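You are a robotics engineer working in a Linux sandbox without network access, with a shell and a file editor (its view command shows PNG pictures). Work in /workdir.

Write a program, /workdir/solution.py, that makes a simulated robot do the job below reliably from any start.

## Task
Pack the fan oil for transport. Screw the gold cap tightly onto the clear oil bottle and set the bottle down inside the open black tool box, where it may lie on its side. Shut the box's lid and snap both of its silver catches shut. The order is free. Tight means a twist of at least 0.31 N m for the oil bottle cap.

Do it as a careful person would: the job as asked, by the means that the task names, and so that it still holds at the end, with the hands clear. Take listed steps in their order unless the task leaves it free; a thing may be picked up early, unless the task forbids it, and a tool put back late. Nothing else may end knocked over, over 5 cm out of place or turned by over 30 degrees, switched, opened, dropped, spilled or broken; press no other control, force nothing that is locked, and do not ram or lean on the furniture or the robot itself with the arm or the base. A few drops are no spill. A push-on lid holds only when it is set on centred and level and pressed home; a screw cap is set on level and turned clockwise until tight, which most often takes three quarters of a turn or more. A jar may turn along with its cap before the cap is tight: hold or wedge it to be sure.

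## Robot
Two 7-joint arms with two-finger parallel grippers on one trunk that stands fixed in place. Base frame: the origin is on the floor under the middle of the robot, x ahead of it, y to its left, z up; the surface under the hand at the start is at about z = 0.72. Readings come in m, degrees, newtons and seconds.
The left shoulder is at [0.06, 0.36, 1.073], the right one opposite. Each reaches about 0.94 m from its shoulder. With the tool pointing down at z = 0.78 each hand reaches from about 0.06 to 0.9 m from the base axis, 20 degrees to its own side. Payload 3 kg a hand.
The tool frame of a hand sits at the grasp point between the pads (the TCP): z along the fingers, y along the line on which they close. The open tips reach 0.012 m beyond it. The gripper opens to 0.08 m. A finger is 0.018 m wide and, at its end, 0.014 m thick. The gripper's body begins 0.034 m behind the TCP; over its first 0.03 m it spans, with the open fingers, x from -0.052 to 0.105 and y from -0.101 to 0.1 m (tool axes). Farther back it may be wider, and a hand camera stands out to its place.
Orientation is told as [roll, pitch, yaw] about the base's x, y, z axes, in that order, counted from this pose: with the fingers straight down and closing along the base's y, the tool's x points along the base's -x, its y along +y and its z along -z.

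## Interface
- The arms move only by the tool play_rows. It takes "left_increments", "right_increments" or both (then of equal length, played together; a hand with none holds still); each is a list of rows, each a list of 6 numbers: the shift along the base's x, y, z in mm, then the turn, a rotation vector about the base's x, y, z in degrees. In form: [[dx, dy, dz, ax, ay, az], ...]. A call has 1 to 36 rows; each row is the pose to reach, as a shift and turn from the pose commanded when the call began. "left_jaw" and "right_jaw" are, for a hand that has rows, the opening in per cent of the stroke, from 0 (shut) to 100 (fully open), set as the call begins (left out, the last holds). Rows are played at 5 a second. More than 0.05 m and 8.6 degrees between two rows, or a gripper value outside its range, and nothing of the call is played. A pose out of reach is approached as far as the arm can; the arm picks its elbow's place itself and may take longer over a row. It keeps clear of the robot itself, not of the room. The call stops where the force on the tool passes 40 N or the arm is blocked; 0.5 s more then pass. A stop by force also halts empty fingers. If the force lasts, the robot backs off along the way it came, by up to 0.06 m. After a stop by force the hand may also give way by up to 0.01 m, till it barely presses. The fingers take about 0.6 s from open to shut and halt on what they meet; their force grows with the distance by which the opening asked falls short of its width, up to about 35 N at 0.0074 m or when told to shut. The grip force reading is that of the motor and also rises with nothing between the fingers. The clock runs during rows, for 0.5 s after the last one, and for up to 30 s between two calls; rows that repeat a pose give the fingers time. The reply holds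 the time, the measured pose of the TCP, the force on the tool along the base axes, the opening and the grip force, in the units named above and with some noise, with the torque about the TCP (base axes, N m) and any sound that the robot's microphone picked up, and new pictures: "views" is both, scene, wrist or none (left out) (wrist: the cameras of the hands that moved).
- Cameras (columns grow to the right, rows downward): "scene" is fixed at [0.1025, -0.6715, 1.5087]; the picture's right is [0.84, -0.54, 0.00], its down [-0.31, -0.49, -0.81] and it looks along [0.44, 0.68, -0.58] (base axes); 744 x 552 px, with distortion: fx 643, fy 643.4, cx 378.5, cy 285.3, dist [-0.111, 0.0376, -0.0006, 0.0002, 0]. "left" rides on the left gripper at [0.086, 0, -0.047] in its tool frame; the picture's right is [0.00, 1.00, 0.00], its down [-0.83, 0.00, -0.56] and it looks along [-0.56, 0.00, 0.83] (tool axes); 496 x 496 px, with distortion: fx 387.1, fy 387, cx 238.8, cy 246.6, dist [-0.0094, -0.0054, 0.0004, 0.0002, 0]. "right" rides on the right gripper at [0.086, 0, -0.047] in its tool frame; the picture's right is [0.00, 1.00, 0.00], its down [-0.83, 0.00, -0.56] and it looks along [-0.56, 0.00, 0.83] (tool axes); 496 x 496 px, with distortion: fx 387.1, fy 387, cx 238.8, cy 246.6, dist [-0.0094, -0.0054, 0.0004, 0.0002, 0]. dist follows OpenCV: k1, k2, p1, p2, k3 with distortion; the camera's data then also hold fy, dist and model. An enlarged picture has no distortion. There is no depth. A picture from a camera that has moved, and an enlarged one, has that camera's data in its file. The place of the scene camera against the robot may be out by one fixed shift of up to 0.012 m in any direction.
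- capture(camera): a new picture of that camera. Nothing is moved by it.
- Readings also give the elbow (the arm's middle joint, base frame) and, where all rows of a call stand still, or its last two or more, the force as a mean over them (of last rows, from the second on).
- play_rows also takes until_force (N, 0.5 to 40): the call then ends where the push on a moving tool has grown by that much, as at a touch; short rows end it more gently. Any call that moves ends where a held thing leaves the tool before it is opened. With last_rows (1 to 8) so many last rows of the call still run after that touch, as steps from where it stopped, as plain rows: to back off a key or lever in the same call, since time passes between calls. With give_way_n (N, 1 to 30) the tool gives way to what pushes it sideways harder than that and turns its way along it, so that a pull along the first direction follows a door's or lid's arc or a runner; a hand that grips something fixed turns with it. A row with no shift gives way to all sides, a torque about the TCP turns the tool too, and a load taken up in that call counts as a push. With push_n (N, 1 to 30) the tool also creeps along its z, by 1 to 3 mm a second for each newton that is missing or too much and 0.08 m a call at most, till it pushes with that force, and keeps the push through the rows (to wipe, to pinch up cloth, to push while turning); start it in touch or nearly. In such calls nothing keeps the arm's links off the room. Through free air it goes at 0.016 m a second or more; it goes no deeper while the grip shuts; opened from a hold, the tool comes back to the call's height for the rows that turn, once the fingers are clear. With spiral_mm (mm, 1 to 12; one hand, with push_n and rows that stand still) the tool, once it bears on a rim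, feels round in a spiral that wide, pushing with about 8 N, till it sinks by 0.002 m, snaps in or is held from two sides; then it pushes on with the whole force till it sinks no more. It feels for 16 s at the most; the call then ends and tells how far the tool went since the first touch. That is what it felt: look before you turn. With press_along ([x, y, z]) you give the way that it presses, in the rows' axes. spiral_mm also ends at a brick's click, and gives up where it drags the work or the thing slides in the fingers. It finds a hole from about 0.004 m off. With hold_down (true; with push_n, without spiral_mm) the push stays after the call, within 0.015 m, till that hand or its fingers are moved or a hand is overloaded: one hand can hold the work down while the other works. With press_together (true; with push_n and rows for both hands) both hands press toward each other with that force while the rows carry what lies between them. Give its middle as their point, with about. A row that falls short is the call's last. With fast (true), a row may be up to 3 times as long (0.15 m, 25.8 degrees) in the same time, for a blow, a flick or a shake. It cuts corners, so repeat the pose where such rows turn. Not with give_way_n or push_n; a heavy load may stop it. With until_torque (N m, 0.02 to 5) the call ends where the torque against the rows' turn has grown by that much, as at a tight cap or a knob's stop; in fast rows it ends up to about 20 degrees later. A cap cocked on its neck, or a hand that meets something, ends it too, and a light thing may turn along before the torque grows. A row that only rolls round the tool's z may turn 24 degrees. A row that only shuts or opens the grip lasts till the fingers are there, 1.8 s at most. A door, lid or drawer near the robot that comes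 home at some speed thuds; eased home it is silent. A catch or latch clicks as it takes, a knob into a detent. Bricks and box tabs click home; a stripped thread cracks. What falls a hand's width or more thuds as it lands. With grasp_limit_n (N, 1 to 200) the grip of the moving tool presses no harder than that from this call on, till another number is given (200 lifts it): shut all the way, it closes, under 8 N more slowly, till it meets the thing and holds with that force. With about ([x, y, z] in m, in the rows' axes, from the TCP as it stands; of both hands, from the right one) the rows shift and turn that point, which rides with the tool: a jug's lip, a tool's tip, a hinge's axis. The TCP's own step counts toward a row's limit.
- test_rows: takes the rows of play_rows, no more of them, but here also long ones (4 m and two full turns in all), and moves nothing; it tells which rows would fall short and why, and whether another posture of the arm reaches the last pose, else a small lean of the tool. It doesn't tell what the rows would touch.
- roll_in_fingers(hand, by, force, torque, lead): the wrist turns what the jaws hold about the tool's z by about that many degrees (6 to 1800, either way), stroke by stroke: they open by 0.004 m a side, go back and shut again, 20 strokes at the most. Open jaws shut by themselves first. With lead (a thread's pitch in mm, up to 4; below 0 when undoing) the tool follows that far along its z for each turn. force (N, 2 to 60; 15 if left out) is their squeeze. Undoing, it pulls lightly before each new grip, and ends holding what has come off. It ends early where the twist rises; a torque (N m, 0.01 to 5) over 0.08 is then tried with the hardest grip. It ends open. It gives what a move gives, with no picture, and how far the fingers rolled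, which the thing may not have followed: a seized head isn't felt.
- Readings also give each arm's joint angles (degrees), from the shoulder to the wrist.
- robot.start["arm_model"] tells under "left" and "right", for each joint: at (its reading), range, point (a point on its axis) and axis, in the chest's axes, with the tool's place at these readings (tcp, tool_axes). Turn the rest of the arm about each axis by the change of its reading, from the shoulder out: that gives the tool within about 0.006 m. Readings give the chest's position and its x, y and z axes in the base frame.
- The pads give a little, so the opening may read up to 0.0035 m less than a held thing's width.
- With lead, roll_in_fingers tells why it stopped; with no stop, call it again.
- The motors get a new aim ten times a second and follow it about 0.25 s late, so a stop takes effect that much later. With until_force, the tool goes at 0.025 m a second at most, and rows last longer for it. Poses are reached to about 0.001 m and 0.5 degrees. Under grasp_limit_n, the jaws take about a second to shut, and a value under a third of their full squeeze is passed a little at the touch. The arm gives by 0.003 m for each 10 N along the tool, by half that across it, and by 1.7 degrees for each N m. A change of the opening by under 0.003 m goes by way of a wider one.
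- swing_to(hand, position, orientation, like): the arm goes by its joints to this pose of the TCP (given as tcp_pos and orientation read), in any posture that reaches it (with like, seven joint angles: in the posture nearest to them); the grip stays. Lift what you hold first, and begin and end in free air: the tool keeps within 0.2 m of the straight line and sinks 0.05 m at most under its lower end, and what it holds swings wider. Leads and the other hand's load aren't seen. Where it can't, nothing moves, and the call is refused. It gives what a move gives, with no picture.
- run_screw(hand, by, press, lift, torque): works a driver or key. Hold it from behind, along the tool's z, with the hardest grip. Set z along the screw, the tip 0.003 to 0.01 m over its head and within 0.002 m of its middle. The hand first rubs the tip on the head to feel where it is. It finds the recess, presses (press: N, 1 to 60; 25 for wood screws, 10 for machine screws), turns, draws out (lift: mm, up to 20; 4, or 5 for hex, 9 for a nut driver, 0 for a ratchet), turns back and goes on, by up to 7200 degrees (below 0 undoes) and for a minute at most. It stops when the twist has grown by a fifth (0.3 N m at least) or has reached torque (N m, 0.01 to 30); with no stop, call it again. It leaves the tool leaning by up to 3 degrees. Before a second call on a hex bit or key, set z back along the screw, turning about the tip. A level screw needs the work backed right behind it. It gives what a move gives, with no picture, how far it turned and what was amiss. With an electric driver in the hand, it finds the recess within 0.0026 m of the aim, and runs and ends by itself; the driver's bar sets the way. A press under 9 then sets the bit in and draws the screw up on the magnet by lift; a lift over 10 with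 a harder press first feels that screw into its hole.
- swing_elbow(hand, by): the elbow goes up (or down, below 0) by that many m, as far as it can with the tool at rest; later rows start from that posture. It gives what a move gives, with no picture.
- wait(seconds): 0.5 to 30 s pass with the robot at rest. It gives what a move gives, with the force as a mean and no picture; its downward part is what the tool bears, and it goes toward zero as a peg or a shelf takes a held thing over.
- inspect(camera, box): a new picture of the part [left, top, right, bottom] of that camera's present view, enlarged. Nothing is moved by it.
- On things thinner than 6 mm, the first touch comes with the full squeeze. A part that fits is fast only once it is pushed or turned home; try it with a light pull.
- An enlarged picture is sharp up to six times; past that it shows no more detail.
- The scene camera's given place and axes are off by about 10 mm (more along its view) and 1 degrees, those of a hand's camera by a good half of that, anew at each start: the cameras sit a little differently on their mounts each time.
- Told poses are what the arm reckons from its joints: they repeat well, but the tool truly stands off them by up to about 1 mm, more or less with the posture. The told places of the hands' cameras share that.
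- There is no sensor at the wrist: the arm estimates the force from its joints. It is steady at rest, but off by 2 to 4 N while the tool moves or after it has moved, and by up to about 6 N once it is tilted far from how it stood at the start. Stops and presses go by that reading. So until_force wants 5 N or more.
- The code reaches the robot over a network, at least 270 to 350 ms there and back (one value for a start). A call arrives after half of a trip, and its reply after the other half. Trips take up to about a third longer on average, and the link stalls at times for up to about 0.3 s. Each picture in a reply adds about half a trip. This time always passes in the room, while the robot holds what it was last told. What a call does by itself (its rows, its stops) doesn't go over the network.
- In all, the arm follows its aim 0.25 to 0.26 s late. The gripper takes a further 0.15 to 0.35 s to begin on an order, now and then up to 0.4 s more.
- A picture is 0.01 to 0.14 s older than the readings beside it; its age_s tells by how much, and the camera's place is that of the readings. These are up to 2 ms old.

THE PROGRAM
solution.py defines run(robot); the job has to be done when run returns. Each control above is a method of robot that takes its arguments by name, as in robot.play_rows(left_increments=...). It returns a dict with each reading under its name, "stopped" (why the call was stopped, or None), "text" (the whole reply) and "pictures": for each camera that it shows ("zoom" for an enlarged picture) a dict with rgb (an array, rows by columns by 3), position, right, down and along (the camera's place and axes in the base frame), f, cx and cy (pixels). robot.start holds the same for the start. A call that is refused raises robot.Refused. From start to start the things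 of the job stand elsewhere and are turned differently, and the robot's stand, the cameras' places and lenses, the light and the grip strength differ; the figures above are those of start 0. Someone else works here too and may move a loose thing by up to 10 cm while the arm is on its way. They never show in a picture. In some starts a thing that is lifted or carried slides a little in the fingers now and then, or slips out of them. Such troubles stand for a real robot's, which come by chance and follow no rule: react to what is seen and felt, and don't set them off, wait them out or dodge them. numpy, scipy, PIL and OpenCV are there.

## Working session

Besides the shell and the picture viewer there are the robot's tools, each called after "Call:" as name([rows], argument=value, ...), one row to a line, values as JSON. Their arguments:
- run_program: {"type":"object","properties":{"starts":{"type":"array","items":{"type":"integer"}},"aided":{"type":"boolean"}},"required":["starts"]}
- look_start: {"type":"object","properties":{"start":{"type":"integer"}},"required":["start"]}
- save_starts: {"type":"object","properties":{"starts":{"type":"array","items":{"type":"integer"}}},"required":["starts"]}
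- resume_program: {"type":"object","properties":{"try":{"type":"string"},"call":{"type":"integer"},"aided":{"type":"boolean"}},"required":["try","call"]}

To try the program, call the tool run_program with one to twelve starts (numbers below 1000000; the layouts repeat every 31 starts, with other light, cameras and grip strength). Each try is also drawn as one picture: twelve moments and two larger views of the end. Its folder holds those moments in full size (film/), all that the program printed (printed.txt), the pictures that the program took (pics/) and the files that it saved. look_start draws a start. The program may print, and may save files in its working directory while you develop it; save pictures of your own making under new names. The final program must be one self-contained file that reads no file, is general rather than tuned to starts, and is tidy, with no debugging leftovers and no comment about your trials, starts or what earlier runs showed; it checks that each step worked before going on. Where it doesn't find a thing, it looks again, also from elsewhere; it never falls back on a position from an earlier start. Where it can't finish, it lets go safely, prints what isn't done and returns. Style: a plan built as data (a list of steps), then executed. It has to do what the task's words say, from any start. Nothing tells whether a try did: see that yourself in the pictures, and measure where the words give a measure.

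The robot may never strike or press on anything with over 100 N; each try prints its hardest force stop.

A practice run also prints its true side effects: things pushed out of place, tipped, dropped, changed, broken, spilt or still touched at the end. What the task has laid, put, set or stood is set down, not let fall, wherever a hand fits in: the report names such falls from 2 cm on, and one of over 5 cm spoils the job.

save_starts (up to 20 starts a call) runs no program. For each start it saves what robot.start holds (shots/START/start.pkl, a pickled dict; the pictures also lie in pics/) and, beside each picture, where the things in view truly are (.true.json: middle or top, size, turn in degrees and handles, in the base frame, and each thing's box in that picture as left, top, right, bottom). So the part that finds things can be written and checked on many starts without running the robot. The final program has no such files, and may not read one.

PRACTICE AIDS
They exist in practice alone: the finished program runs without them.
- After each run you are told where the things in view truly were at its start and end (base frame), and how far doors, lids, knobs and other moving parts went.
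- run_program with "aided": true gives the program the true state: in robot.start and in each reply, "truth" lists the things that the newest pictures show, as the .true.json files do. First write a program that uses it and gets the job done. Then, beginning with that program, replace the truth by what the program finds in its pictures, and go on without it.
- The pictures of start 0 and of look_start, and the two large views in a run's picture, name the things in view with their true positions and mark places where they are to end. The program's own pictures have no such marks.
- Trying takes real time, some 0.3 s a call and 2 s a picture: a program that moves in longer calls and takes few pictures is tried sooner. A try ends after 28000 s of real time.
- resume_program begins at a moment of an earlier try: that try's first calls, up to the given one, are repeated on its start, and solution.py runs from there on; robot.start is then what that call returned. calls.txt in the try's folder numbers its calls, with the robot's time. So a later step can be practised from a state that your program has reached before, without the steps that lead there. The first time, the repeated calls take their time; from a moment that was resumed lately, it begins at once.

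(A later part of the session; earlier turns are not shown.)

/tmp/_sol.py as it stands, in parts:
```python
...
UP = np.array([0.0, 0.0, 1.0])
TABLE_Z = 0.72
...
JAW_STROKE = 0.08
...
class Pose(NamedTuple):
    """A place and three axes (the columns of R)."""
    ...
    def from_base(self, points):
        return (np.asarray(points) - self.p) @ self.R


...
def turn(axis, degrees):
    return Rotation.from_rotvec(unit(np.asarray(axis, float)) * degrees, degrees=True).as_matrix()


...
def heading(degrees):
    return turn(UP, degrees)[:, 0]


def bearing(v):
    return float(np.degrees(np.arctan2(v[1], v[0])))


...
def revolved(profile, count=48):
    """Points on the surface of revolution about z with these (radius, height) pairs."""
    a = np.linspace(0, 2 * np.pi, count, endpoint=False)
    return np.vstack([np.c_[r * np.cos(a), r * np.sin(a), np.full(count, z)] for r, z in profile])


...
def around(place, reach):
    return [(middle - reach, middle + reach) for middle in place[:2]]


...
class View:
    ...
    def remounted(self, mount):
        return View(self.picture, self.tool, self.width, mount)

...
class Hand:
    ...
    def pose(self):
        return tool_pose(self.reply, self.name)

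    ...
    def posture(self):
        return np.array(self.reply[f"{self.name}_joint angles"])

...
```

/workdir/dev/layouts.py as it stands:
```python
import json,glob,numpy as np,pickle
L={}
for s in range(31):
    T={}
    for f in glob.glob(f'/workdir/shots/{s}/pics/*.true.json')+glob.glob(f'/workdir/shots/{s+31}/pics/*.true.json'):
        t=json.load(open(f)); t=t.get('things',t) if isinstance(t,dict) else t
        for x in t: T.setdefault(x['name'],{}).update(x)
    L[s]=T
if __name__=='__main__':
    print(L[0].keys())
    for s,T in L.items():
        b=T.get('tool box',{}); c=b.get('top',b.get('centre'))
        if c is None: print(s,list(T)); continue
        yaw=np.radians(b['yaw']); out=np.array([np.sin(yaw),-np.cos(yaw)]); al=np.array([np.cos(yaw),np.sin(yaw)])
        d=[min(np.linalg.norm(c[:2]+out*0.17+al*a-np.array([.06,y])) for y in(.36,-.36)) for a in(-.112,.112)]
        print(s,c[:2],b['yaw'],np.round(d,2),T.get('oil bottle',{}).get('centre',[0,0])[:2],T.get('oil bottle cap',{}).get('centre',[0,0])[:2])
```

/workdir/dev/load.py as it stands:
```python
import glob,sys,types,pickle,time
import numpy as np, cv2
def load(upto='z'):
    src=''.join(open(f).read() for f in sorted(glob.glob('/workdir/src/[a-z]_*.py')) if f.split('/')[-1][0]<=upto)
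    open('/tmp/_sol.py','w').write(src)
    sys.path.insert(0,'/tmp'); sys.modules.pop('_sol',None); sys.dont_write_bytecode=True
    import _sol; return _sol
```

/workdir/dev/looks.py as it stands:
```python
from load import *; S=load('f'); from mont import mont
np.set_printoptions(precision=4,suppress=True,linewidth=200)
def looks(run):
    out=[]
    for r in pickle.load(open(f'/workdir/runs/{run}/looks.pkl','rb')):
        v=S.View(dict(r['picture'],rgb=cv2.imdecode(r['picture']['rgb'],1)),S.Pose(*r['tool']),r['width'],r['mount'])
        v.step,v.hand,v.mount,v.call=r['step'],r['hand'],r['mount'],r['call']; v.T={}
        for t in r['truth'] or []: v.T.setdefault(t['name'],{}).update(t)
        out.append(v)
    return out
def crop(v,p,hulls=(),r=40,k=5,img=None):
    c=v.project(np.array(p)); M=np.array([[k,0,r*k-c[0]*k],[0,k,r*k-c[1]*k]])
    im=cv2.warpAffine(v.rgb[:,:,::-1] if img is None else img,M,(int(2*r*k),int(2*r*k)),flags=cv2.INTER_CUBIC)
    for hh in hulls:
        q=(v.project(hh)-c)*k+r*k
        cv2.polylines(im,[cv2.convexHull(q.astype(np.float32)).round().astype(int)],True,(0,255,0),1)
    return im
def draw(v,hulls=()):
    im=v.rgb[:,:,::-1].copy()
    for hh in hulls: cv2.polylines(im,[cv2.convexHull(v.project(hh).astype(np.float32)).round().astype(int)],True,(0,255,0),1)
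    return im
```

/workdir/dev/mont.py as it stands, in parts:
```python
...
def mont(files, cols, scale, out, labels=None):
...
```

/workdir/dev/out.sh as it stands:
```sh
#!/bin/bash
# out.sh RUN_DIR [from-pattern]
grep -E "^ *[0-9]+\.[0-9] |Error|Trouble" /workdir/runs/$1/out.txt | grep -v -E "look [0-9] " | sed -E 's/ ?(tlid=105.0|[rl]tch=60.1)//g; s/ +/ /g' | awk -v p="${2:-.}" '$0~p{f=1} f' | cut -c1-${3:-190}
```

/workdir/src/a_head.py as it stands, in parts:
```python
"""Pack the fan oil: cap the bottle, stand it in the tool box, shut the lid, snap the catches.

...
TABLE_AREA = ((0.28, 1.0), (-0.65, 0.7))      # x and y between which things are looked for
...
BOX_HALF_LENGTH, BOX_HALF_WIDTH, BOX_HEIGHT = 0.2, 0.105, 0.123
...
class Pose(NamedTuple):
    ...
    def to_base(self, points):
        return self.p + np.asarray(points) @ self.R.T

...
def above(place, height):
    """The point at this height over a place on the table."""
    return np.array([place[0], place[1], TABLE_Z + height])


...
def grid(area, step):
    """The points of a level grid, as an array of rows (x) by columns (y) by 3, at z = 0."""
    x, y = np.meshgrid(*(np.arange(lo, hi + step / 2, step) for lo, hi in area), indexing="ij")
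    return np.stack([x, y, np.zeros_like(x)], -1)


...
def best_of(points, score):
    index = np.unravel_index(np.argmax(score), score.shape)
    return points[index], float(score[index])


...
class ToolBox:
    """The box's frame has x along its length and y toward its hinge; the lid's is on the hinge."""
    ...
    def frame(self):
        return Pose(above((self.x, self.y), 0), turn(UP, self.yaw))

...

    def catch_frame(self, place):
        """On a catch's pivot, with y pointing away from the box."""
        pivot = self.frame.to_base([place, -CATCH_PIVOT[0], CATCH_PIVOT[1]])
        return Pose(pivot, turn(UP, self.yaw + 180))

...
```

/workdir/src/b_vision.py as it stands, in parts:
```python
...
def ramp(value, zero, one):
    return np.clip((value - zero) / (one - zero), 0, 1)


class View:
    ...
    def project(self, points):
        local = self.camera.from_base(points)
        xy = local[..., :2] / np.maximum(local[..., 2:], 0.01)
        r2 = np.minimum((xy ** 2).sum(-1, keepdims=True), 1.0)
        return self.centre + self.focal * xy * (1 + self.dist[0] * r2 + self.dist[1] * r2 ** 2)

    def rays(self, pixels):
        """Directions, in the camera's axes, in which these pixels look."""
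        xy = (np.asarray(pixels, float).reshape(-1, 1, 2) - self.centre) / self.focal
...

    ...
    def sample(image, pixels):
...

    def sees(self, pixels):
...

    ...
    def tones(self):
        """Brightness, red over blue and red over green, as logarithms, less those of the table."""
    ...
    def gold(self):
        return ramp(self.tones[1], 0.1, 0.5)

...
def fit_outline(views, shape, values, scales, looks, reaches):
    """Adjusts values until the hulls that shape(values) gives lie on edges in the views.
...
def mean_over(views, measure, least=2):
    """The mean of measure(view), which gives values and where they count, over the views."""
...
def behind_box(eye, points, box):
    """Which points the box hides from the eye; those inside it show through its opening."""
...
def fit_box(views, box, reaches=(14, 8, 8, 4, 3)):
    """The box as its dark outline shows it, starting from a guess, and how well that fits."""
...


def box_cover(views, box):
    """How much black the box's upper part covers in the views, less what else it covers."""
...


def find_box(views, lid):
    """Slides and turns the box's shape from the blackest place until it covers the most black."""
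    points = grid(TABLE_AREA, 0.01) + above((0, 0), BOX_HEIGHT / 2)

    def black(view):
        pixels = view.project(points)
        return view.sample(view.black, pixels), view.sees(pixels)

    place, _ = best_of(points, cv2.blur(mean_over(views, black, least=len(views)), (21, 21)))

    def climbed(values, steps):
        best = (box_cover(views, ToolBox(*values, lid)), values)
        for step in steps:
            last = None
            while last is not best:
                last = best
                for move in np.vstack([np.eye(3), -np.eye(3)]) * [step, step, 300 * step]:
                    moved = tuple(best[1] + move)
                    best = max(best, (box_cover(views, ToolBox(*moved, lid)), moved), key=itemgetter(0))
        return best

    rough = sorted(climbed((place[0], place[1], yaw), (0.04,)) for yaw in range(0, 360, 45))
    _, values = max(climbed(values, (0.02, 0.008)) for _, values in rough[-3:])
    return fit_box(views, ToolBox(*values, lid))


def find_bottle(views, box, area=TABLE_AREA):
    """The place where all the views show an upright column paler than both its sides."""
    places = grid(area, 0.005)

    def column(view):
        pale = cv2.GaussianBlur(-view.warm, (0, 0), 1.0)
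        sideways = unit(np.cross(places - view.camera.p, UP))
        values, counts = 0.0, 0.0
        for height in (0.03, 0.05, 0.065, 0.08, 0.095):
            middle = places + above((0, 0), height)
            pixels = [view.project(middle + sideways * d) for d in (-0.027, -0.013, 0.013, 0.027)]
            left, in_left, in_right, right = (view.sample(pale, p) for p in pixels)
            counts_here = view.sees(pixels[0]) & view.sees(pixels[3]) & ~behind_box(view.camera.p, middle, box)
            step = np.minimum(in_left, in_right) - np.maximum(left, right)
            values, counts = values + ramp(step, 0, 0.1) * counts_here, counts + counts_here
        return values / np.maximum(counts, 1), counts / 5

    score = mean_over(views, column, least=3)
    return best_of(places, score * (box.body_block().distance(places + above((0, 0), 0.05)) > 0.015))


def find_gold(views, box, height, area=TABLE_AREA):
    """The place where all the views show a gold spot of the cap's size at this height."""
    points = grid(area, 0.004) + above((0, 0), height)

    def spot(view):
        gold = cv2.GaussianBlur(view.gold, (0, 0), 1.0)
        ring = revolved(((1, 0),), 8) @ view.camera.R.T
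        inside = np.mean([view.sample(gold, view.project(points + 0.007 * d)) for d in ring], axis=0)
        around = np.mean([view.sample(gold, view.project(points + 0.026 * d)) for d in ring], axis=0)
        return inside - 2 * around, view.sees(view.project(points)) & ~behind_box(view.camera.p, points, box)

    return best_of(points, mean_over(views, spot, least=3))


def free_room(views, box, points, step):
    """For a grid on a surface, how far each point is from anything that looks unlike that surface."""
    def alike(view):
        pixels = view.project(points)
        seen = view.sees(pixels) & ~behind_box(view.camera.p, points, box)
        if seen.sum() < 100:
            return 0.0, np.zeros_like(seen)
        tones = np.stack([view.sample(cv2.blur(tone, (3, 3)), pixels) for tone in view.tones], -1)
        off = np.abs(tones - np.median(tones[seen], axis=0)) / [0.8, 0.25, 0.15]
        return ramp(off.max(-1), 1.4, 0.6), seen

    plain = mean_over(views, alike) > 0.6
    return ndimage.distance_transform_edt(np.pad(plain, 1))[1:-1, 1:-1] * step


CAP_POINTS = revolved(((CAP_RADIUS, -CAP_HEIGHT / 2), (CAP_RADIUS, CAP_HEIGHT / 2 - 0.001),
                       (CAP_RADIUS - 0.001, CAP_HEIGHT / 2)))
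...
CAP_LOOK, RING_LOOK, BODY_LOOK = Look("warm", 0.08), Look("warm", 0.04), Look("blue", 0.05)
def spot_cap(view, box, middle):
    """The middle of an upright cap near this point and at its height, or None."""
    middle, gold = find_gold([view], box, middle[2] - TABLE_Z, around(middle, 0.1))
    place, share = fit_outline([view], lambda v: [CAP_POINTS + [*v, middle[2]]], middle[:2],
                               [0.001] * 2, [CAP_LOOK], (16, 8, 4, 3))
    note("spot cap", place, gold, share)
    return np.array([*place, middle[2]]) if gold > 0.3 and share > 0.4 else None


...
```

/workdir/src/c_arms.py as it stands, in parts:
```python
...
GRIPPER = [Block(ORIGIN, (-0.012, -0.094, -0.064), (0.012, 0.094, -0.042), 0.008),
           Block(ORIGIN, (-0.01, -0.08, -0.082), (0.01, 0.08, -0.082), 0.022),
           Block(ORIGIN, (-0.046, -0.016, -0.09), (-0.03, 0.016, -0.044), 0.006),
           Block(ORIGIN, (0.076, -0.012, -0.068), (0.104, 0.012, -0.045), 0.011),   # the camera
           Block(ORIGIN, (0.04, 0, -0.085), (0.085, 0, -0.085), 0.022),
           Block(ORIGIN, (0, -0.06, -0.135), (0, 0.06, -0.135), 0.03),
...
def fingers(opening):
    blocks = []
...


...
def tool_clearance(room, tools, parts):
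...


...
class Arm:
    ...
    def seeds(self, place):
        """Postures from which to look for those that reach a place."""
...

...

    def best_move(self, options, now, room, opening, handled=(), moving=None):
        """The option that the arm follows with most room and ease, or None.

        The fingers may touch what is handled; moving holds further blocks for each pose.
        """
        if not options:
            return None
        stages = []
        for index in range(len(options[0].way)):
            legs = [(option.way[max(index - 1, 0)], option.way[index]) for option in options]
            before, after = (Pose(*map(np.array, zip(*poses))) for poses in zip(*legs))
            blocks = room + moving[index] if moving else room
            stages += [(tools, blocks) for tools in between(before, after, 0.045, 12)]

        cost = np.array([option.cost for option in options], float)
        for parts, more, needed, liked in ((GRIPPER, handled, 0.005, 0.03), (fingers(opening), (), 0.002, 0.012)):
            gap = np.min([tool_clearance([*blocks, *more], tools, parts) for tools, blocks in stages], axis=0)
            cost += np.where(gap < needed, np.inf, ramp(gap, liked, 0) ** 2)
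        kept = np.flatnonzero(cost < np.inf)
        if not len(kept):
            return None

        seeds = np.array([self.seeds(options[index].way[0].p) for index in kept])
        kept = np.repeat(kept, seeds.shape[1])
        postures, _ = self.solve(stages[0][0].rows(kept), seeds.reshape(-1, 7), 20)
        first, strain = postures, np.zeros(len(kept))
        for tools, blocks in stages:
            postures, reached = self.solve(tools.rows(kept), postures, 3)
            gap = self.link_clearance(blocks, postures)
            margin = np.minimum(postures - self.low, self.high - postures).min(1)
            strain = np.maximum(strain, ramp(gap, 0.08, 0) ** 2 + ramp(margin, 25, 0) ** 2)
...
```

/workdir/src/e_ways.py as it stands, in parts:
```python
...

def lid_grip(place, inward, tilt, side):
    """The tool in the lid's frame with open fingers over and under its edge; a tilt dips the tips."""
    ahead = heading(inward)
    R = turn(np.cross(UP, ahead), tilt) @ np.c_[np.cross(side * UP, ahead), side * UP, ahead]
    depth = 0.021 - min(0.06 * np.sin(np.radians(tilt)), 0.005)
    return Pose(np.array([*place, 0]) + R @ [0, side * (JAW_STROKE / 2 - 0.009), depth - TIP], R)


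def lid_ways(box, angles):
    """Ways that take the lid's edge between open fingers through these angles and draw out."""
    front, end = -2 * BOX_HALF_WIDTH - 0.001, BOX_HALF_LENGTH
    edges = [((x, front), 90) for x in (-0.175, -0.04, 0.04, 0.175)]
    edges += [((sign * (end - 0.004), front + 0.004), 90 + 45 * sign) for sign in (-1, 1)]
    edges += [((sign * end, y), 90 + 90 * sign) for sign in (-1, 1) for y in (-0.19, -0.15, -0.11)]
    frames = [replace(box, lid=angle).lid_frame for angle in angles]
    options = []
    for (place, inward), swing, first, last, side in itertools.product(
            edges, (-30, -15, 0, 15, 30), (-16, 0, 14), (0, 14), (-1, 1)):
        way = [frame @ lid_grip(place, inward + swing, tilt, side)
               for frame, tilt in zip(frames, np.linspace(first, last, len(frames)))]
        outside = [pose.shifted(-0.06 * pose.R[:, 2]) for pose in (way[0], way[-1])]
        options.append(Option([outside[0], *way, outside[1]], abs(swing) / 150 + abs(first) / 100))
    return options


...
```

View /workdir/dev/m1.png

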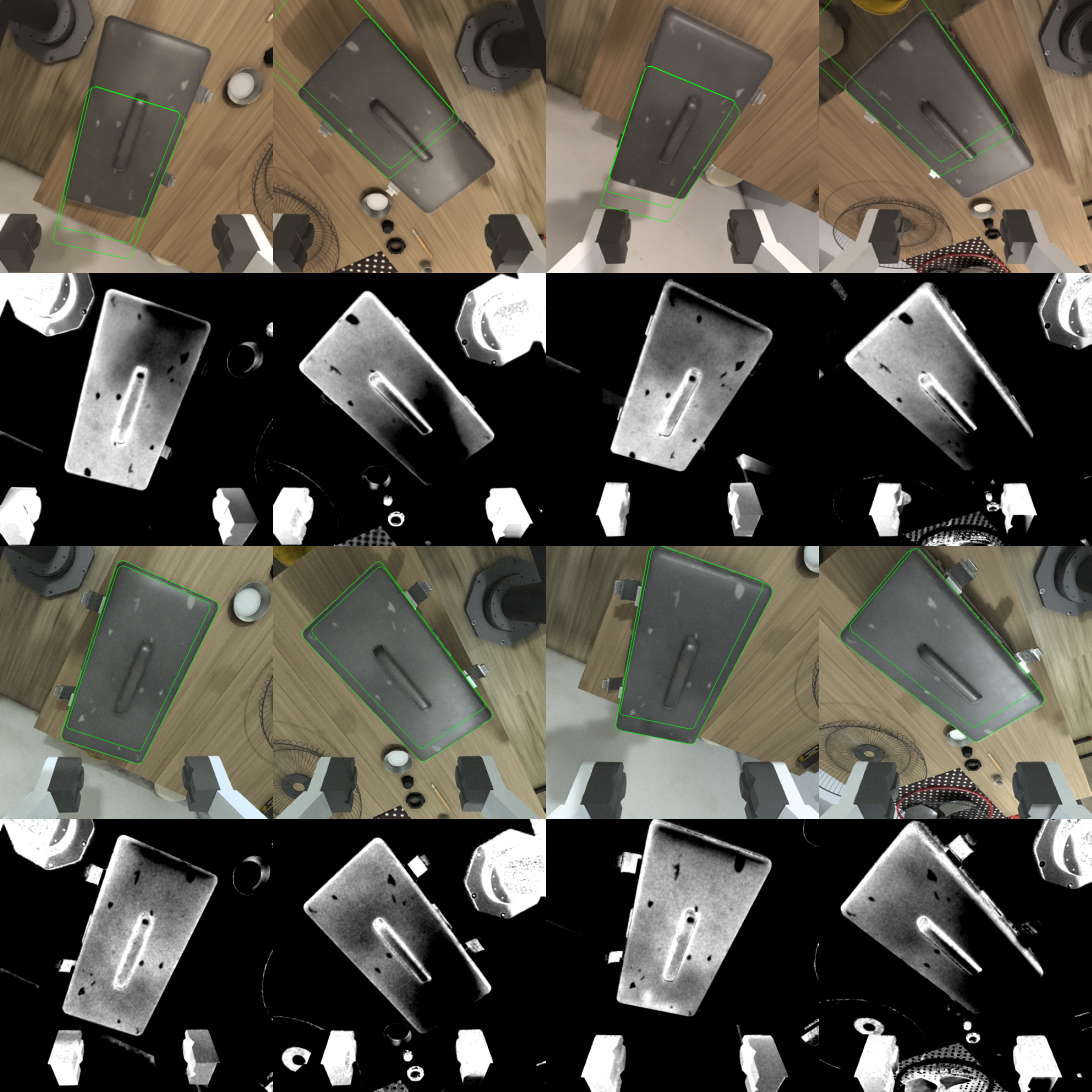

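```bash
cd /workdir && python3 - <<'E'
p='src/b_vision.py'; s=open(p).read()
i=s.index('def find_box(views, lid):'); j=s.index('def find_bottle(')
s=s[:i]+'''def most_covering(views, box, steps):
    """Slides and turns a box's shape until it covers the most black. Gives the cover and the box."""
    best = box_cover(views, box), box
    for step in steps:
        last = None
        while last is not best:
            last = best
            for move in np.vstack([np.eye(3), -np.eye(3)]) * [step, step, 300 * step]:
                moved = best[1].moved(*move)
                best = max(best, (box_cover(views, moved), moved), key=itemgetter(0))
    return best


def find_box(views):
    """The open box, looked for from the blackest place on the table, and how well it fits."""
    points = grid(TABLE_AREA, 0.01) + above((0, 0), BOX_HEIGHT / 2)

    def black(view):
        pixels = view.project(points)
        return view.sample(view.black, pixels), view.sees(pixels)

    (x, y, _), _ = best_of(points, cv2.blur(mean_over(views, black, least=len(views)), (21, 21)))
    rough = sorted((most_covering(views, ToolBox(x, y, yaw), (0.04,)) for yaw in range(0, 360, 45)),
                   key=itemgetter(0))
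    _, box = max((most_covering(views, box, (0.02, 0.008)) for _, box in rough[-3:]), key=itemgetter(0))
    return fit_box(views, box)


def refind_box(views, box):
    """The box where it was or somewhere near, and how well it fits.

    A sheen on the lid can shift the black along the box, so several places in that line are tried.
    """
    near, _ = fit_box(views, most_covering(views, box, (0.04, 0.02, 0.008))[1])
    guesses = [box, *(near.moved(shift, 0, 0) for shift in np.arange(-0.15, 0.16, 0.025))]
    return max((fit_box(views, guess) for guess in guesses), key=itemgetter(1))


'''+s[j:]
open(p,'w').write(s)
p='src/a_head.py'; s=open(p).read()
s=s.replace('''    def catch_frame(self, place):''','''    def moved(self, along, across, turned):
        x, y, _ = self.frame.to_base([along, across, 0])
        return ToolBox(x, y, self.yaw + turned, self.lid)

    def catch_frame(self, place):''')
open(p,'w').write(s)
E
cd dev; cat > t_refind.py <<'E'
from looks import *
from layouts import L
from dataclasses import replace
rng=np.random.default_rng(0)
for r in ('016_start4','016_start7','016_start0','015_start24'):
    A=[v for v in looks(r) if v.step=='shut the lid']; b=L[int(r.split('t')[-1])]['tool box']; c=b.get('top',b.get('centre'))
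    for V,lid in ((A[:2],105),(A[-2:],0)):
        T=S.ToolBox(c[0],c[1],b['yaw'],lid); out=[]
        for k in range(4):
            a=rng.uniform(0,6.3); g=T.moved(0.1*np.cos(a),0.1*np.sin(a),rng.uniform(-15,15)) if k else T
            t=time.time(); f,sh=S.refind_box(V,g); out.append(f"{1000*np.hypot(f.x-T.x,f.y-T.y):.0f}mm {f.yaw-T.yaw:.1f} {sh:.2f}")
        print(r,lid,out,'wrong lid %.2f'%S.refind_box(V,replace(T,lid=105-lid))[1],'%.1fs'%((time.time()-t)/2))
E
python3 t_refind.py
```

```text
016_start4 105 ['0mm 0.4 0.64', '0mm 0.4 0.64', '0mm 0.4 0.64', '0mm 0.4 0.64'] wrong lid 0.33 2.0s
016_start4 0 ['1mm 0.2 0.86', '1mm 0.2 0.86', '1mm 0.2 0.86', '1mm 0.2 0.86'] wrong lid 0.19 1.1s
016_start7 105 ['0mm 0.4 0.74', '0mm 0.4 0.73', '0mm 0.4 0.74', '0mm 0.4 0.74'] wrong lid 0.25 1.1s
016_start7 0 ['1mm 0.7 0.91', '1mm 0.7 0.91', '1mm 0.7 0.91', '1mm 0.7 0.91'] wrong lid 0.25 1.1s
016_start0 105 ['1mm 0.3 0.67', '1mm 0.3 0.67', '1mm 0.3 0.67', '1mm 0.3 0.67'] wrong lid 0.39 1.3s
016_start0 0 ['2mm 0.5 0.67', '2mm 0.5 0.67', '2mm 0.5 0.67', '2mm 0.5 0.67'] wrong lid 0.14 0.6s
015_start24 105 ['2mm -0.0 0.79', '2mm -0.0 0.79', '2mm -0.0 0.79', '2mm -0.0 0.79'] wrong lid 0.30 1.1s
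015_start24 0 ['3mm 0.0 0.90', '3mm 0.0 0.90', '3mm 0.0 0.90', '3mm 0.0 0.90'] wrong lid 0.18 1.1s
```

```bash
cd /workdir && for s in 0 1 3 4 6 7; do echo == $s; dev/out.sh 016_start$s | awk '/STEP bring/{exit} 1' | grep -E "found|bias|seat|held|stroke" | sed -E 's/Box\([^)]*\)//' | cut -c1-110; done
```

```text
== 0
 44.2 found  0.702 [0.565 0.37 0. ] 0.8648 [0.568 0.266 0.732] 0.8995
 66.6 bias [-0.0007 0.001 ] [0.5696 0.2714 0.732 ]
 85.4 held cap [-0.0033 0.0016 0.0026 5.8467] 0.931
 98.9 bias [0.0012 0.0011] [0.5657 0.3721 0.83 ]
 100.9 held cap [0.0004 0.0013 0.0007 0.6308] 1
 105.0 seat [0. 0. 0.] [0.0002 0.0002 0.0173] [1.1,1.5,3.2]
 111.8 seat [0.001 0. 0. ] [0.0014 0.0004 0.0174] [0.1,2.2,0.6]
 118.3 seat [0.0005 0.0009 0. ] [0.0005 0.0005 0.0173] [1,0.9,2]
 121.8 seat [-0.0005 0.0009 0. ] [-0. 0.0006 0.0174] [0.6,1,1.1]
 129.5 seat [-0.001 0. 0. ] [-0.0008 -0.0007 0. ] [-0.2,-0.6,-0.6]
 142.3 bias [-0.0015 0.0007] [0.5667 0.3732 0.845 ]
 164.1 stroke -140 [ 0.0005 -0.0004 -0.0012] [-2.3,1.1,6.3] [-0.41,-0.1,0.09]
 169.1 stroke -140 [ 0.0009 0.0003 -0.0026] [-0.5,0.4,6.5] [-0.18,0.06,-0.02]
== 1
 46.6 found  0.6514 [0.51 0.015 0. ] 0.8127 [0.62 0.27 0.732] 0.9068
 70.1 bias [-0.0003 0.0003] [0.6213 0.2706 0.732 ]
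 81.5 held cap [-0.0031 0.0012 0.0025 -1.015 ] 1
 96.0 bias [0.0008 0.0003] [0.5133 0.0103 0.83 ]
 98.6 held cap [-0.0099 0.0008 0.0074 7.0869] 0.5366
 105.5 seat [0. 0. 0.] [ 0.0002 -0.0002 0.0174] [-0.2,0.6,1.2]
 112.9 seat [0.001 0. 0. ] [ 0.0009 -0.0004 0.0175] [-0.3,-0.4,2.3]
 119.3 seat [0.0005 0.0009 0. ] [0.0008 0.0002 0.0174] [0.5,-0.1,1.6]
 126.6 seat [-0.0005 0.0009 0. ] [0.0002 0.0006 0.0177] [0,0.5,0.6]
 130.7 seat [-0.001 0. 0. ] [-0.0009 -0.0006 0.0175] [-0.5,-0.2,-0.5]
 135.9 seat [-0.0005 -0.0009 0. ] [ 0. -0.0015 0.0176] [-0.8,-0.5,0.4]
 142.5 seat [ 0.0005 -0.0009 0. ] [ 0.0008 -0.0018 0.0174] [-0.5,-0.4,0.6]
 149.8 seat [0.002 0. 0. ] [ 0.0031 -0.0005 0.0175] [-1.1,0.9,1.3]
 156.1 seat [0.0016 0.0012 0. ] [0.0017 0.0005 0.0175] [-1.2,1.1,0.6]
 163.7 seat [0.0006 0.0019 0. ] [0.0018 0.0007 0.0174] [-1.1,-0.1,0.9]
 171.0 seat [-0.0006 0.0019 0. ] [-0.0007 0.0024 0.0176] [-0.6,0.1,0.3]
 176.2 seat [-0.0016 0.0012 0. ] [-0.0017 0.0008 -0.0001] [-0.9,-0.2,0.6]
 189.6 bias [-0.0022 0.0005] [0.5136 0.0108 0.845 ]
 219.2 stroke -140 [ 0. 0. -0.0022] [-2.3,-0.4,6.5] [0.05,-0.05,0.05]
 224.3 stroke -140 [ 0.0006 -0.0004 -0.0037] [-0.2,-0.3,8.2] [-0.15,-0.38,-0.01]
== 3
 44.3 found  0.6118 [0.72 0.075 0. ] 0.8998 [0.62 0.322 0.732] 0.9103
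 69.2 bias [ 0.0007 -0.0028] [0.6197 0.3207 0.732 ]
 82.3 held cap [-0.0016 -0.0029 0.0025 -2.0452] 1
 96.8 bias [ 0.0018 -0.0025] [0.7132 0.0712 0.83 ]
 99.4 held cap [-0.0024 -0.0014 0.0025 -2.1811] 0.8148
 105.0 seat [0. 0. 0.] [ 0.0003 -0.0001 0.0174] [-0.2,0.6,1]
 108.8 seat [0.001 0. 0. ] [ 0.0016 -0.0004 0.0175] [-0.8,0.5,2.3]
 116.1 seat [0.0005 0.0009 0. ] [0.0016 0.0003 0.0175] [0,0,0.9]
 123.1 seat [-0.0005 0.0009 0. ] [0.0008 0.0003 0.0173] [-0.2,-0.1,1]
 128.3 seat [-0.001 0. 0. ] [-0.0002 -0.0002 0.0172] [0.8,0.1,1.1]
 135.5 seat [-0.0005 -0.0009 0. ] [ 0.0001 -0.0018 0.0175] [-0.2,-1.1,0.5]
 140.7 seat [ 0.0005 -0.0009 0. ] [ 0.0012 -0.0012 0.0174] [0.4,-0.5,-0.1]
 146.7 seat [0.002 0. 0. ] [ 0.0024 -0.0002 0.0175] [0,-0.2,0.9]
 150.8 seat [0.0016 0.0012 0. ] [0.0022 0.0009 0.0173] [0.1,-0.7,0.2]
 154.9 seat [0.0006 0.0019 0. ] [0.0014 0.0017 0.0175] [0,-0.6,-0.7]
 162.0 seat [-0.0006 0.0019 0. ] [-0.0004 0.0015 0.0172] [-0.5,-0.7,0.6]
 166.0 seat [-0.0016 0.0012 0. ] [-0.0015 0.0009 0.0173] [-1,-0.3,1]
 172.2 seat [-0.002 0. 0. ] [-0.0014 0. -0.0002] [-1.1,-1.1,1.2]
 184.9 bias [-0.001 -0.0026] [0.7126 0.0708 0.845 ]
 212.1 stroke -140 [ 0.0008 -0.0008 -0.0017] [-0.4,-2.3,7.7] [0.1,0.08,-0.06]
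 217.2 stroke -140 [ 0.001 -0.0003 -0.0029] [-2.3,-1,8.3] [0.23,-0.14,0.01]
== 4
 45.7 found  0.6788 [0.495 0.19 0. ] 0.8481 [0.572 0.266 0.732] 0.8776
 66.3 bias [-0.0002 -0.0007] [0.5705 0.2706 0.732 ]
 79.4 held cap [-0.0006 -0.0015 -0.0002 0.8813] 0.973
 93.6 bias [ 0.0012 -0.0002] [0.4963 0.1918 0.83 ]
 95.6 held cap [-0.0001 0.0002 -0.0003 -0.6427] 1
 101.1 seat [0. 0. 0.] [ 0.0002 -0.0001 0.0002] [0.2,0.6,-0.4]
 114.1 bias [-0.0018 -0.0002] [0.496 0.191 0.845]
 138.9 stroke -140 [ 0.0008 -0.0005 -0.0012] [-2.4,-1.6,9.1] [0.06,0.13,-0.04]
 144.1 stroke -140 [ 0.0013 -0.0003 -0.0025] [0.2,-0.5,8.9] [0.06,0.01,-0.11]
== 6
 43.5 found  0.7101 [0.66 0.205 0. ] 0.95 [0.568 0.266 0.732] 0.8496
 64.3 bias [ 0.0001 -0. ] [0.5705 0.2708 0.732 ]
 74.7 held cap [-0.0043 0.0007 0.0031 2.7825] 1
 88.4 bias [ 0.0008 -0.0001] [0.6596 0.2037 0.83 ]
 90.8 held cap [-0.0021 -0.0009 0.0005 -0.1657] 1
 96.2 seat [0. 0. 0.] [-0.0001 -0.0001 -0.0002] [0.2,1.3,0.6]
 109.0 bias [-0.0022 0.0001] [0.6589 0.2045 0.845 ]
 130.1 stroke -140 [ 0.0006 -0.0005 -0.0019] [-1.9,-1.3,8.3] [-0.04,0.18,0.17]
 135.2 stroke -140 [ 0.0008 -0.0011 -0.003 ] [1.1,-0.5,8.5] [-0.37,0.1,0.29]
== 7
 48.0 found  0.706 [0.615 0.125 0. ] 0.9578 [0.572 0.318 0.732] 0.8773
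 71.1 bias [-0.0003 0.0003] [0.571 0.3208 0.732 ]
 85.6 held cap [-0.0012 0.0009 0.0009 0.3195] 0.9286
 100.6 bias [0.0007 0.0006] [0.6166 0.1261 0.83 ]
 103.0 held cap [-0.0037 0.0015 0.0014 -1.8728] 0.561
 110.4 seat [0. 0. 0.] [ 0. -0.0001 0.0173] [-0.2,2,1.6]
 117.2 seat [0.001 0. 0. ] [0.0013 0.0004 0.0173] [-0.6,-1,2.2]
 124.2 seat [0.0005 0.0009 0. ] [0.0004 0.0006 0.0174] [0,0.9,0.4]
 129.1 seat [-0.0005 0.0009 0. ] [-0.0004 0.0011 0.0177] [0.4,1.6,2]
 135.9 seat [-0.001 0. 0. ] [-0.0003 0.0005 0.0176] [0.3,0.6,1]
 143.1 seat [-0.0005 -0.0009 0. ] [-0.0008 -0.0009 0.0174] [0.2,-0.4,1.1]
 146.9 seat [ 0.0005 -0.0009 0. ] [ 0.0006 -0.0016 0.0176] [1.1,0.6,0.8]
 151.7 seat [0.002 0. 0. ] [0.002 0.0002 0.0176] [1,0.7,1.8]
 155.5 seat [0.0016 0.0012 0. ] [0.0025 0.0012 0.0174] [-1.9,0.3,0.8]
 161.5 seat [0.0006 0.0019 0. ] [0.0009 0.0014 0.0175] [0.9,0.8,2.2]
 168.6 seat [-0.0006 0.0019 0. ] [0.0001 0.0019 0.0174] [2.3,1.7,0.1]
 173.6 seat [-0.0016 0.0012 0. ] [-0.0014 0.0009 0.0176] [1.9,2.8,0.6]
 178.6 seat [-0.002 0. 0. ] [-0.0023 -0. 0. ] [1.7,0.4,1.4]
 191.6 bias [-0.002 0.0006] [0.6157 0.1263 0.845 ]
 217.6 stroke -140 [ 0. -0.0005 -0.0023] [0.1,-1.3,7.2] [0.08,0.06,-0.21]
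 222.6 stroke -140 [ 0.0005 -0.0004 -0.0034] [-0.5,0.7,10.2] [0.05,-0.14,-0.05]
```

```bash
cd /workdir/dev && cat > t_bias.py <<'E'
from looks import *
import re
for r in sys.argv[1:]:
    A=looks(r); txt=open(f'/workdir/runs/{r}/out.txt').read()
    arr=lambda s:np.array(s.split(),float)
    b=[arr(m) for m in re.findall(r'bias \[.*?\] \[(.*?)\]',txt)]
    seat=[arr(m) for m in re.findall(r'seat \[.*?\] \[(.*?)\]',txt)]
    P=[v for v in A if v.step=='pick up the cap']; Q=[v for v in A if v.step.startswith('set the cap')]
    if not seat: continue
    yaw=lambda v:round(S.bearing(-v.tool.R[:,0]))
    v=Q[-1]; c=lambda v,n:np.array(v.T[n]['centre'])
    mm=lambda x:np.round(1000*np.array(x)[:2],1)
    print(r,'yaws',[yaw(x) for x in P+Q],'cap err',mm(b[0]-c(P[0],'oil bottle cap')),'in hand',mm(c(v,'oil bottle cap')-v.tool.p),'ring err',mm(b[1]-c(v,'oil bottle')),'n',len(seat),'seat',mm(seat[-1]),'tool',mm(seat[-1]@v.tool.R))
E
python3 t_bias.py 015_start0 015_start24 016_start{0,1,3,4,6,7}
```

```text
015_start0 yaws [-15, -145, 60, 60, -70, -75] cap err [-0.4  1.4] in hand [-0.6  0.8] ring err [-0.5  1. ] n 16 seat [ 1.3 -1.8] tool [-2.1  0.8]
015_start24 yaws [-135, -5, -30, -30, -160, -150] cap err [ 0.  -0.7] in hand [-0.7 -0.6] ring err [ 0.3 -0.8] n 1 seat [-0.   0.5] tool [ 0.2 -0.4]
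016_start0 yaws [-15, -145, 60, 60, -70, -75] cap err [-0.4  1.4] in hand [0.7 0.1] ring err [-0.3  1.1] n 5 seat [-0.8 -0.7] tool [-0.5 -1. ]
016_start1 yaws [-15, -145, -135, -165, -35, -45] cap err [1.3 0.6] in hand [ 0.8 -0.7] ring err [1.3 0.3] n 12 seat [-1.7  0.8] tool [ 1.8 -0.6]
016_start3 yaws [-15, -146, -135, -150, -20, -30] cap err [-0.3  0.7] in hand [ 1.3 -0.5] ring err [0.2 1.2] n 13 seat [-1.4  0. ] tool [ 1.2 -0.7]
016_start4 yaws [-90, -160, -165, -165, -35, -30] cap err [0.5 0.6] in hand [ 0.3 -0.6] ring err [0.3 0.8] n 1 seat [ 0.2 -0.1] tool [-0.2  0. ]
016_start6 yaws [-15, -86, -75, -75, 155, 165] cap err [0.5 0.8] in hand [-1.7  0.6] ring err [0.6 0.7] n 1 seat [-0.1 -0.1] tool [-0.1  0.1]
016_start7 yaws [-15, -145, -135, -150, -20, -30] cap err [1.  0.8] in hand [ 1.5 -1. ] ring err [1.6 1.1] n 13 seat [-2.3 -0. ] tool [ 2.  -1.1]
```

```bash
cd /workdir/dev && cat > t_bias2.py <<'E'
from looks import *
ims=[]
for r in sys.argv[1:]:
    A=looks(r)
    P=[v for v in A if v.step=='pick up the cap']; Q=[v for v in A if v.step.startswith('set the cap')]
    c=lambda v,n='oil bottle cap':np.array(v.T[n]['centre'])
    mm=lambda x:np.round(1000*np.array(x),1)
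    print(r,'moved',mm((c(P[-1])-c(P[0]))@P[-1].tool.R),'in tool',*[mm(v.tool.from_base(c(v))) for v in [P[-1]]+Q],[v.T['oil bottle cap']['tilt'] for v in Q],Q[-1].width)
    v=P[-1]
    ims.append([crop(w,w.tool.to_base([0,0,0.0055]),[w.tool.to_base(S.CAP_POINTS*[1,1,-1]+[0,0,0.0055])],r=80,k=1.3) for w in (P[-1],Q[0],Q[-1])])
mont([i[k] for k in range(3) for i in ims],len(ims),1,'m1.png')
E
python3 t_bias2.py 015_start0 016_start{0,1,3,6,7}
```

```text
015_start0 moved [0.5 0.9 0. ] in tool [ 1.5 -0.3  5.6] [1.  0.6 6.1] [ 0.9 -0.4  5.7] [ 0.9 -0.4  5.7] [0, 1, 0] 0.0238
016_start0 moved [-0.9  0.5 -0. ] in tool [ 0.3 -0.6  5.9] [ 0.7 -0.3  6. ] [0.4 0.3 5. ] [-0.1  0.7  5.8] [0, 0, 1] 0.0238
016_start1 moved [ 0.7  0.7 -0. ] in tool [-0.7  0.2  6.1] [-1.   0.4  6.1] [-1.3  0.1  5.5] [-1.   0.1  5.8] [0, 1, 0] 0.0237
016_start3 moved [ 0.  -1.4 -0. ] in tool [-0.4 -0.4  5.7] [0.1 0.1 6.2] [-1.6  0.7  5.6] [-1.4  0.2  4.9] [0, 1, 1] 0.024
016_start6 moved [0. 0. 0.] in tool [-0.9 -0.9  5.7] [-0.5  0.4  5.9] [-1.  -0.2  5.4] [-1.8 -0.1  5.4] [0, 0, 0] 0.0241
016_start7 moved [0. 0. 0.] in tool [-1.3 -0.2  5.3] [-1.1  0.4  4.7] [-1.4 -0.4  5.3] [-1.8 -0.1  5.1] [0, 1, 0] 0.0238
```

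View /workdir/dev/m1.png

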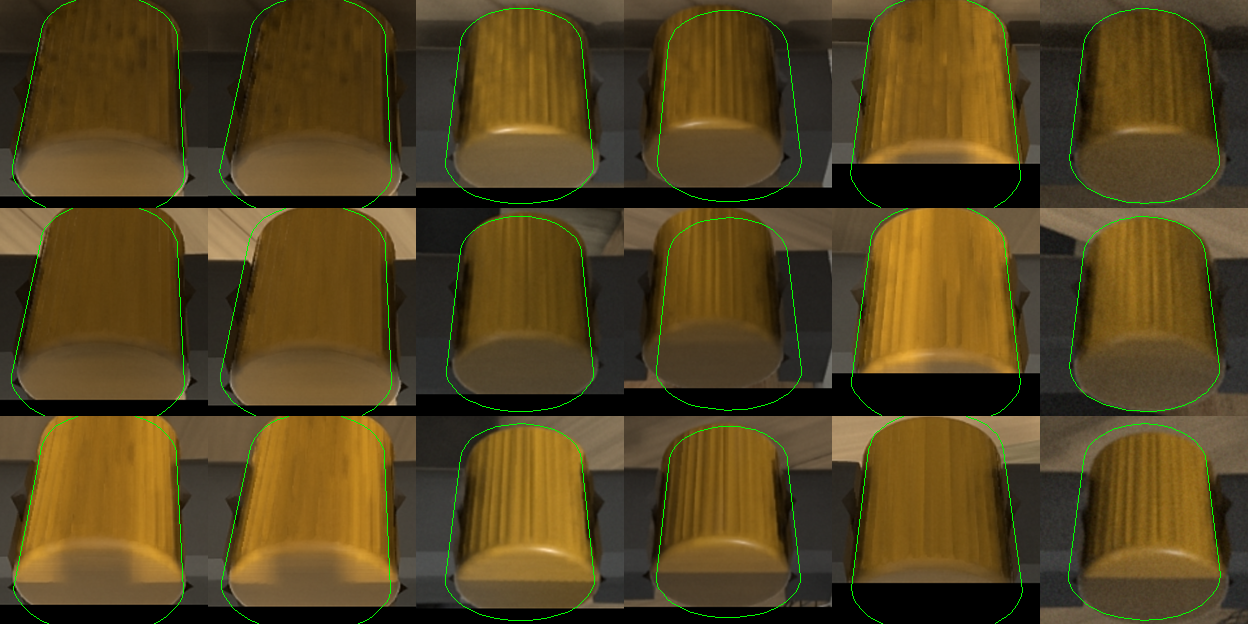

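```bash
cd /workdir && cp -r src dev/src_v1 && python3 - <<'E'
def sub(p,a,b,n=1):
    s=open(p).read(); assert a in s,(p,a); open(p,'w').write(s.replace(a,b,n))
def cut(p,a,b,new):
    s=open(p).read(); i=s.index(a); j=s.index(b,i) if b else len(s); open(p,'w').write(s[:i]+new+s[j:])
# ---- arms
p='src/c_arms.py'
cut(p,'    def best_move(','        if not options:','''    def best_move(self, options, now, room, opening, onward=False, moving=None):
        """The option that the arm follows with most room and ease, or None.

        Onward ways begin in the present posture. Moving holds further blocks for each pose.
        """
''')
sub(p,'''        for parts, more, needed, liked in ((GRIPPER, handled, 0.005, 0.03), (fingers(opening), (), 0.002, 0.012)):
            gap = np.min([tool_clearance([*blocks, *more], tools, parts) for tools, blocks in stages], axis=0)''',
'''        for parts, needed, liked in ((GRIPPER, 0.005, 0.03), (fingers(opening), 0.002, 0.012)):
            gap = np.min([tool_clearance(blocks, tools, parts) for tools, blocks in stages], axis=0)''')
sub(p,'seeds = np.array([self.seeds(options[index].way[0].p) for index in kept])','seeds = np.array([[now] if onward else self.seeds(options[index].way[0].p) for index in kept])')
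# ---- lid depth
p='src/e_ways.py'
cut(p,'def lid_grip(','def lid_ways(','''def lid_grip(place, inward, tilt, side, angle):
    """The tool in the lid's frame with open fingers over and under its edge; a tilt dips the tips.

    They reach well over the edge to pull the lid up. Once it falls by itself, its thin rim has to
    bear on the middle of the lower pad: behind the pad it would hook on.
    """
    ahead, slack = heading(inward), 0.009
    R = turn(np.cross(UP, ahead), tilt) @ np.c_[np.cross(side * UP, ahead), side * UP, ahead]
    deeper = 0.009 - min(0.06 * np.sin(np.radians(tilt)), 0.005)
    depth = np.interp(angle, (78, 95), (slack * np.tan(np.radians(tilt)), deeper))
    return Pose(np.array([*place, 0]) + R @ [0, side * (JAW_STROKE / 2 - slack), depth], R)


''')
sub(p,'''        way = [frame @ lid_grip(place, inward + swing, tilt, side)
               for frame, tilt in zip(frames, np.linspace(first, last, len(frames)))]''',
'''        way = [frame @ lid_grip(place, inward + swing, tilt, side, angle)
               for frame, angle, tilt in zip(frames, angles, np.linspace(first, last, len(frames)))]''')
# ---- gold in 3D
p='src/b_vision.py'
cut(p,'def find_gold(','def free_room(','''def find_gold(views, box, points):
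    """Of these points, the one where the views best show a gold spot of the cap's size."""
    def spot(view):
        ring = revolved(((1, 0),), 8) @ view.camera.R.T
        inside = np.mean([view.sample(view.gold, view.project(points + 0.007 * d)) for d in ring], axis=0)
        outside = np.mean([view.sample(view.gold, view.project(points + 0.026 * d)) for d in ring], axis=0)
        return inside - 2 * outside, view.sees(view.project(points)) & ~behind_box(view.camera.p, points, box)

    return best_of(points, mean_over(views, spot, least=3))


def find_cap(views, box):
    """The cap's middle at any height up to the bottle's top, looked for along the rays to gold spots."""
    heights, points = TABLE_Z + np.arange(0.008, 0.15, 0.002), [np.zeros((1, 3))]
    for view in views:
        _, _, sizes, middles = cv2.connectedComponentsWithStats((view.gold > 0.5).astype(np.uint8))
        for middle in middles[1:][sizes[1:, cv2.CC_STAT_AREA] > 25]:
            ray = view.camera.R @ view.rays(middle)[0]
            points.append(view.camera.p + np.outer(heights - view.camera.p[2], ray / ray[2]))
    points = np.vstack(points)
    low, high = np.transpose(TABLE_AREA)
    points[:, :2] = np.clip(points[:, :2], low, high)
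    middle, gold = find_gold(views, box, points)
    seeing = [view for view in views if not behind_box(view.camera.p, middle, box)]
    middle, _ = fit_outline(seeing, lambda v: [CAP_POINTS + v], middle, [0.001] * 3, [CAP_LOOK], (6, 4, 3))
    return middle, gold


''')
sub(p,'return ramp(self.tones[1], 0.1, 0.5)','return cv2.GaussianBlur(ramp(self.tones[1], 0.1, 0.5), (0, 0), 1.0)')
sub(p,'find_gold([view], box, middle[2] - TABLE_Z, around(middle, 0.1))','find_gold([view], box, grid(around(middle, 0.1), 0.004) + middle * UP)')
E
cat dev/common.py; cat dev/t_vis.py | head -30
```

```text
from load import *; S=load('b'); from mont import mont
keep=pickle.load(open('mounts.pkl','rb'))
def case(s):
    log=pickle.load(open(f'../runs/009_start{s}/log.pkl','rb'))
    T={}
    for r in log:
        for t in r['truth']: T.setdefault(t['name'],{}).update(t)
    V={h:[S.View(r['pictures'][h],S.tool_pose(r,h),r[h+'_width'],keep[s,h]) for r in log if h in r['pictures']] for h in S.HANDS}
    tb=T['tool box']; ax=np.array(T['left tool box catch']['pivot'])-T['right tool box catch']['pivot']
    return V,T,S.ToolBox(*tb['top'][:2],S.bearing(-ax))
def crop(v,p,hulls,r=40,k=5,img=None):
    c=v.project(np.array(p)); M=np.array([[k,0,r*k-c[0]*k],[0,k,r*k-c[1]*k]])
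    im=cv2.warpAffine(v.rgb[:,:,::-1] if img is None else img,M,(2*r*k,2*r*k),flags=cv2.INTER_CUBIC)
    for hh in hulls:
        q=(v.project(hh)-c)*k+r*k
        cv2.polylines(im,[cv2.convexHull(q.astype(np.float32)).round().astype(int)],True,(0,255,0),1)
    return im
from load import *; S=load('b'); from mont import mont
ims=[]; keep={}
for s in (2,5,12,19,22,24,25,27):
    log=pickle.load(open(f'../runs/009_start{s}/log.pkl','rb'))
    T={}
    for r in log:
        for t in r['truth']: T.setdefault(t['name'],{}).update(t)
    V={}; t0=time.time()
    for h in S.HANDS:
        vs=[S.View(r['pictures'][h],S.tool_pose(r,h),r[h+'_width'],np.zeros(6)) for r in log if h in r['pictures']]
        m,n=S.calibrate(vs[:5]); V[h]=[v.remounted(m) for v in vs]; keep[s,h]=m
    views=V['left'][:5]+V['right']; t1=time.time()
    box,sh=S.find_box(views,105.); t2=time.time()
    tb=T['tool box']; ax=np.array(T['left tool box catch']['pivot'])-T['right tool box catch']['pivot']
    b,sb=S.find_bottle(views,box); c,sc=S.find_gold(views,box,0.012); t3=time.time()
    e=lambda p,n:((np.array(p[:2])-T[n]['centre'][:2])*1000).round(1)
    b2,s2=S.fit_open_bottle(V['left'][6:7],b); c2,s3=S.fit_cap(V['left'][7:8],c)
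    print(s,'box',((np.array([box.x,box.y])-tb['top'][:2])*1000).round(1),round((box.yaw-S.bearing(-ax)+180)%360-180,2),round(box.lid,1),round(sh,2),'bottle',e(b,'oil bottle'),round(sb,2),e(b2,'oil bottle'),round(s2,2),'cap',e(c,'oil bottle cap'),round(sc,2),e(c2,'oil bottle cap'),round(s3,2),np.round(np.diff([t0,t1,t2,t3]),1))
    if s in (22,24):
        for v in (V['right'][2],V['right'][4],V['left'][4]):
            im=v.rgb[:,:,::-1].copy()
            for hh in box.hulls(): cv2.polylines(im,[cv2.convexHull(v.project(hh).astype(np.float32)).round().astype(int)],True,(0,255,0),1)
            ims+=[im,(np.dstack([v.black*v.unhidden,v.gold,S.ramp(-v.warm,0,0.4)])*255).astype(np.uint8)]
mont(ims,6,0.6,'m1.png'); pickle.dump(keep,open('mounts.pkl','wb'))
```

```bash
cd /workdir/dev && cat > t_cap3d.py <<'E'
from looks import *
for r in sys.argv[1:]:
    A=looks(r); M={v.hand:v.mount for v in A}
    V=[v.remounted(M[v.hand]) for v in A[:10]]; T={}
    for v in A[:10]: T.update(v.T)
    box,sh=S.find_box(V); t=time.time(); c,g=S.find_cap(V,box); t=time.time()-t
    true=np.array(T['oil bottle cap']['centre'])
    fg=S.find_gold; S.find_gold=lambda views,box,pts:fg(views,box,pts[np.linalg.norm(pts-true,axis=1)>0.04])
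    c2,g2=S.find_cap(V,box); S.find_gold=fg
    print(r,(1000*(c-true)).round(1),round(g,2),'other',c2,round(g2,2),'%.1fs'%t)
E
python3 t_cap3d.py 015_start24 016_start{0,1,3,4,6,7}
```

```text
Traceback (most recent call last):
  File "/workdir/dev/t_cap3d.py", line 7, in <module>
    true=np.array(T['oil bottle cap']['centre'])
                  ~^^^^^^^^^^^^^^^^^^
KeyError: 'oil bottle cap'
```

```bash
cd /workdir/dev && sed -i 's/for v in A\[:10\]: T.update(v.T)/for v in A[:12]: T.update(v.T)/' t_cap3d.py && python3 t_cap3d.py 015_start24 016_start{0,1,3,4,6,7}
```

```text
015_start24 [-1.3  0.4  3. ] 0.91 other [ 0.6215 -0.3797  0.7191] 0.47 0.2s
016_start0 [-1.1  1.3  3.6] 0.91 other [ 0.5477 -0.2842  0.7476] 0.43 0.1s
016_start1 [0.6 0.8 3.4] 0.91 other [0.9604 0.4545 0.7419] 0.51 0.1s
016_start3 [0.2 3.8 2.8] 0.94 other [ 0.5266 -0.2712  0.7374] 0.38 0.1s
016_start4 [0.1 0.8 4.1] 0.88 other [0.5521 0.0268 0.7541] 0.43 0.2s
016_start6 [0.6 1.1 3.3] 0.85 other [ 0.6558 -0.104   0.7181] 0.42 0.2s
016_start7 [1.8 0.8 4.3] 0.88 other [ 0.6581 -0.159   0.7321] 0.43 0.2s
```

```bash
cd /workdir && cat > dev/ed.py <<'E'
def sub(p,a,b,n=1):
    p='/workdir/src/'+p; s=open(p).read(); assert a in s,(p,a); open(p,'w').write(s.replace(a,b,n))
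def cut(p,a,b,new):
    p='/workdir/src/'+p; s=open(p).read(); i=s.index(a); j=s.index(b,i) if b else len(s); open(p,'w').write(s[:i]+new+s[j:])
E
cd dev && python3 - <<'E'
from ed import *
sub('b_vision.py','cv2.GaussianBlur(ramp(self.tones[1], 0.1, 0.5), (0, 0), 1.0)','cv2.GaussianBlur(ramp(self.tones[1], 0.1, 0.5) * ramp(self.tones[2], 0.55, 0.35), (0, 0), 1.0)')
cut('b_vision.py','    middle, gold = find_gold(views, box, points)','def free_room','    return find_gold(views, box, points)\n\n\n')
E
python3 t_cap3d.py 015_start24 016_start{0,1,3,4,6,7}
```

```text
015_start24 [-0.2 -1.2 -2. ] 0.91 other [0.554 0.232 0.768] 0.22 0.1s
016_start0 [-1.9 -1.3 -4. ] 0.91 other [0.555  0.2809 0.768 ] 0.23 0.1s
016_start1 [-0.9 -0.6  4. ] 0.91 other [0.603  0.2797 0.768 ] 0.21 0.1s
016_start3 [ 0.9  1.2 -4. ] 0.94 other [0.6028 0.3297 0.768 ] 0.28 0.1s
016_start4 [ 1.6 -1.2 -4. ] 0.88 other [0.5556 0.2794 0.77  ] 0.25 0.1s
016_start6 [ 0.8 -1.1 -4. ] 0.85 other [ 0.4242 -0.47    0.868 ] 0.27 0.1s
016_start7 [ 2.  -3.5  2. ] 0.88 other [0.5567 0.3271 0.77  ] 0.23 0.1s
```

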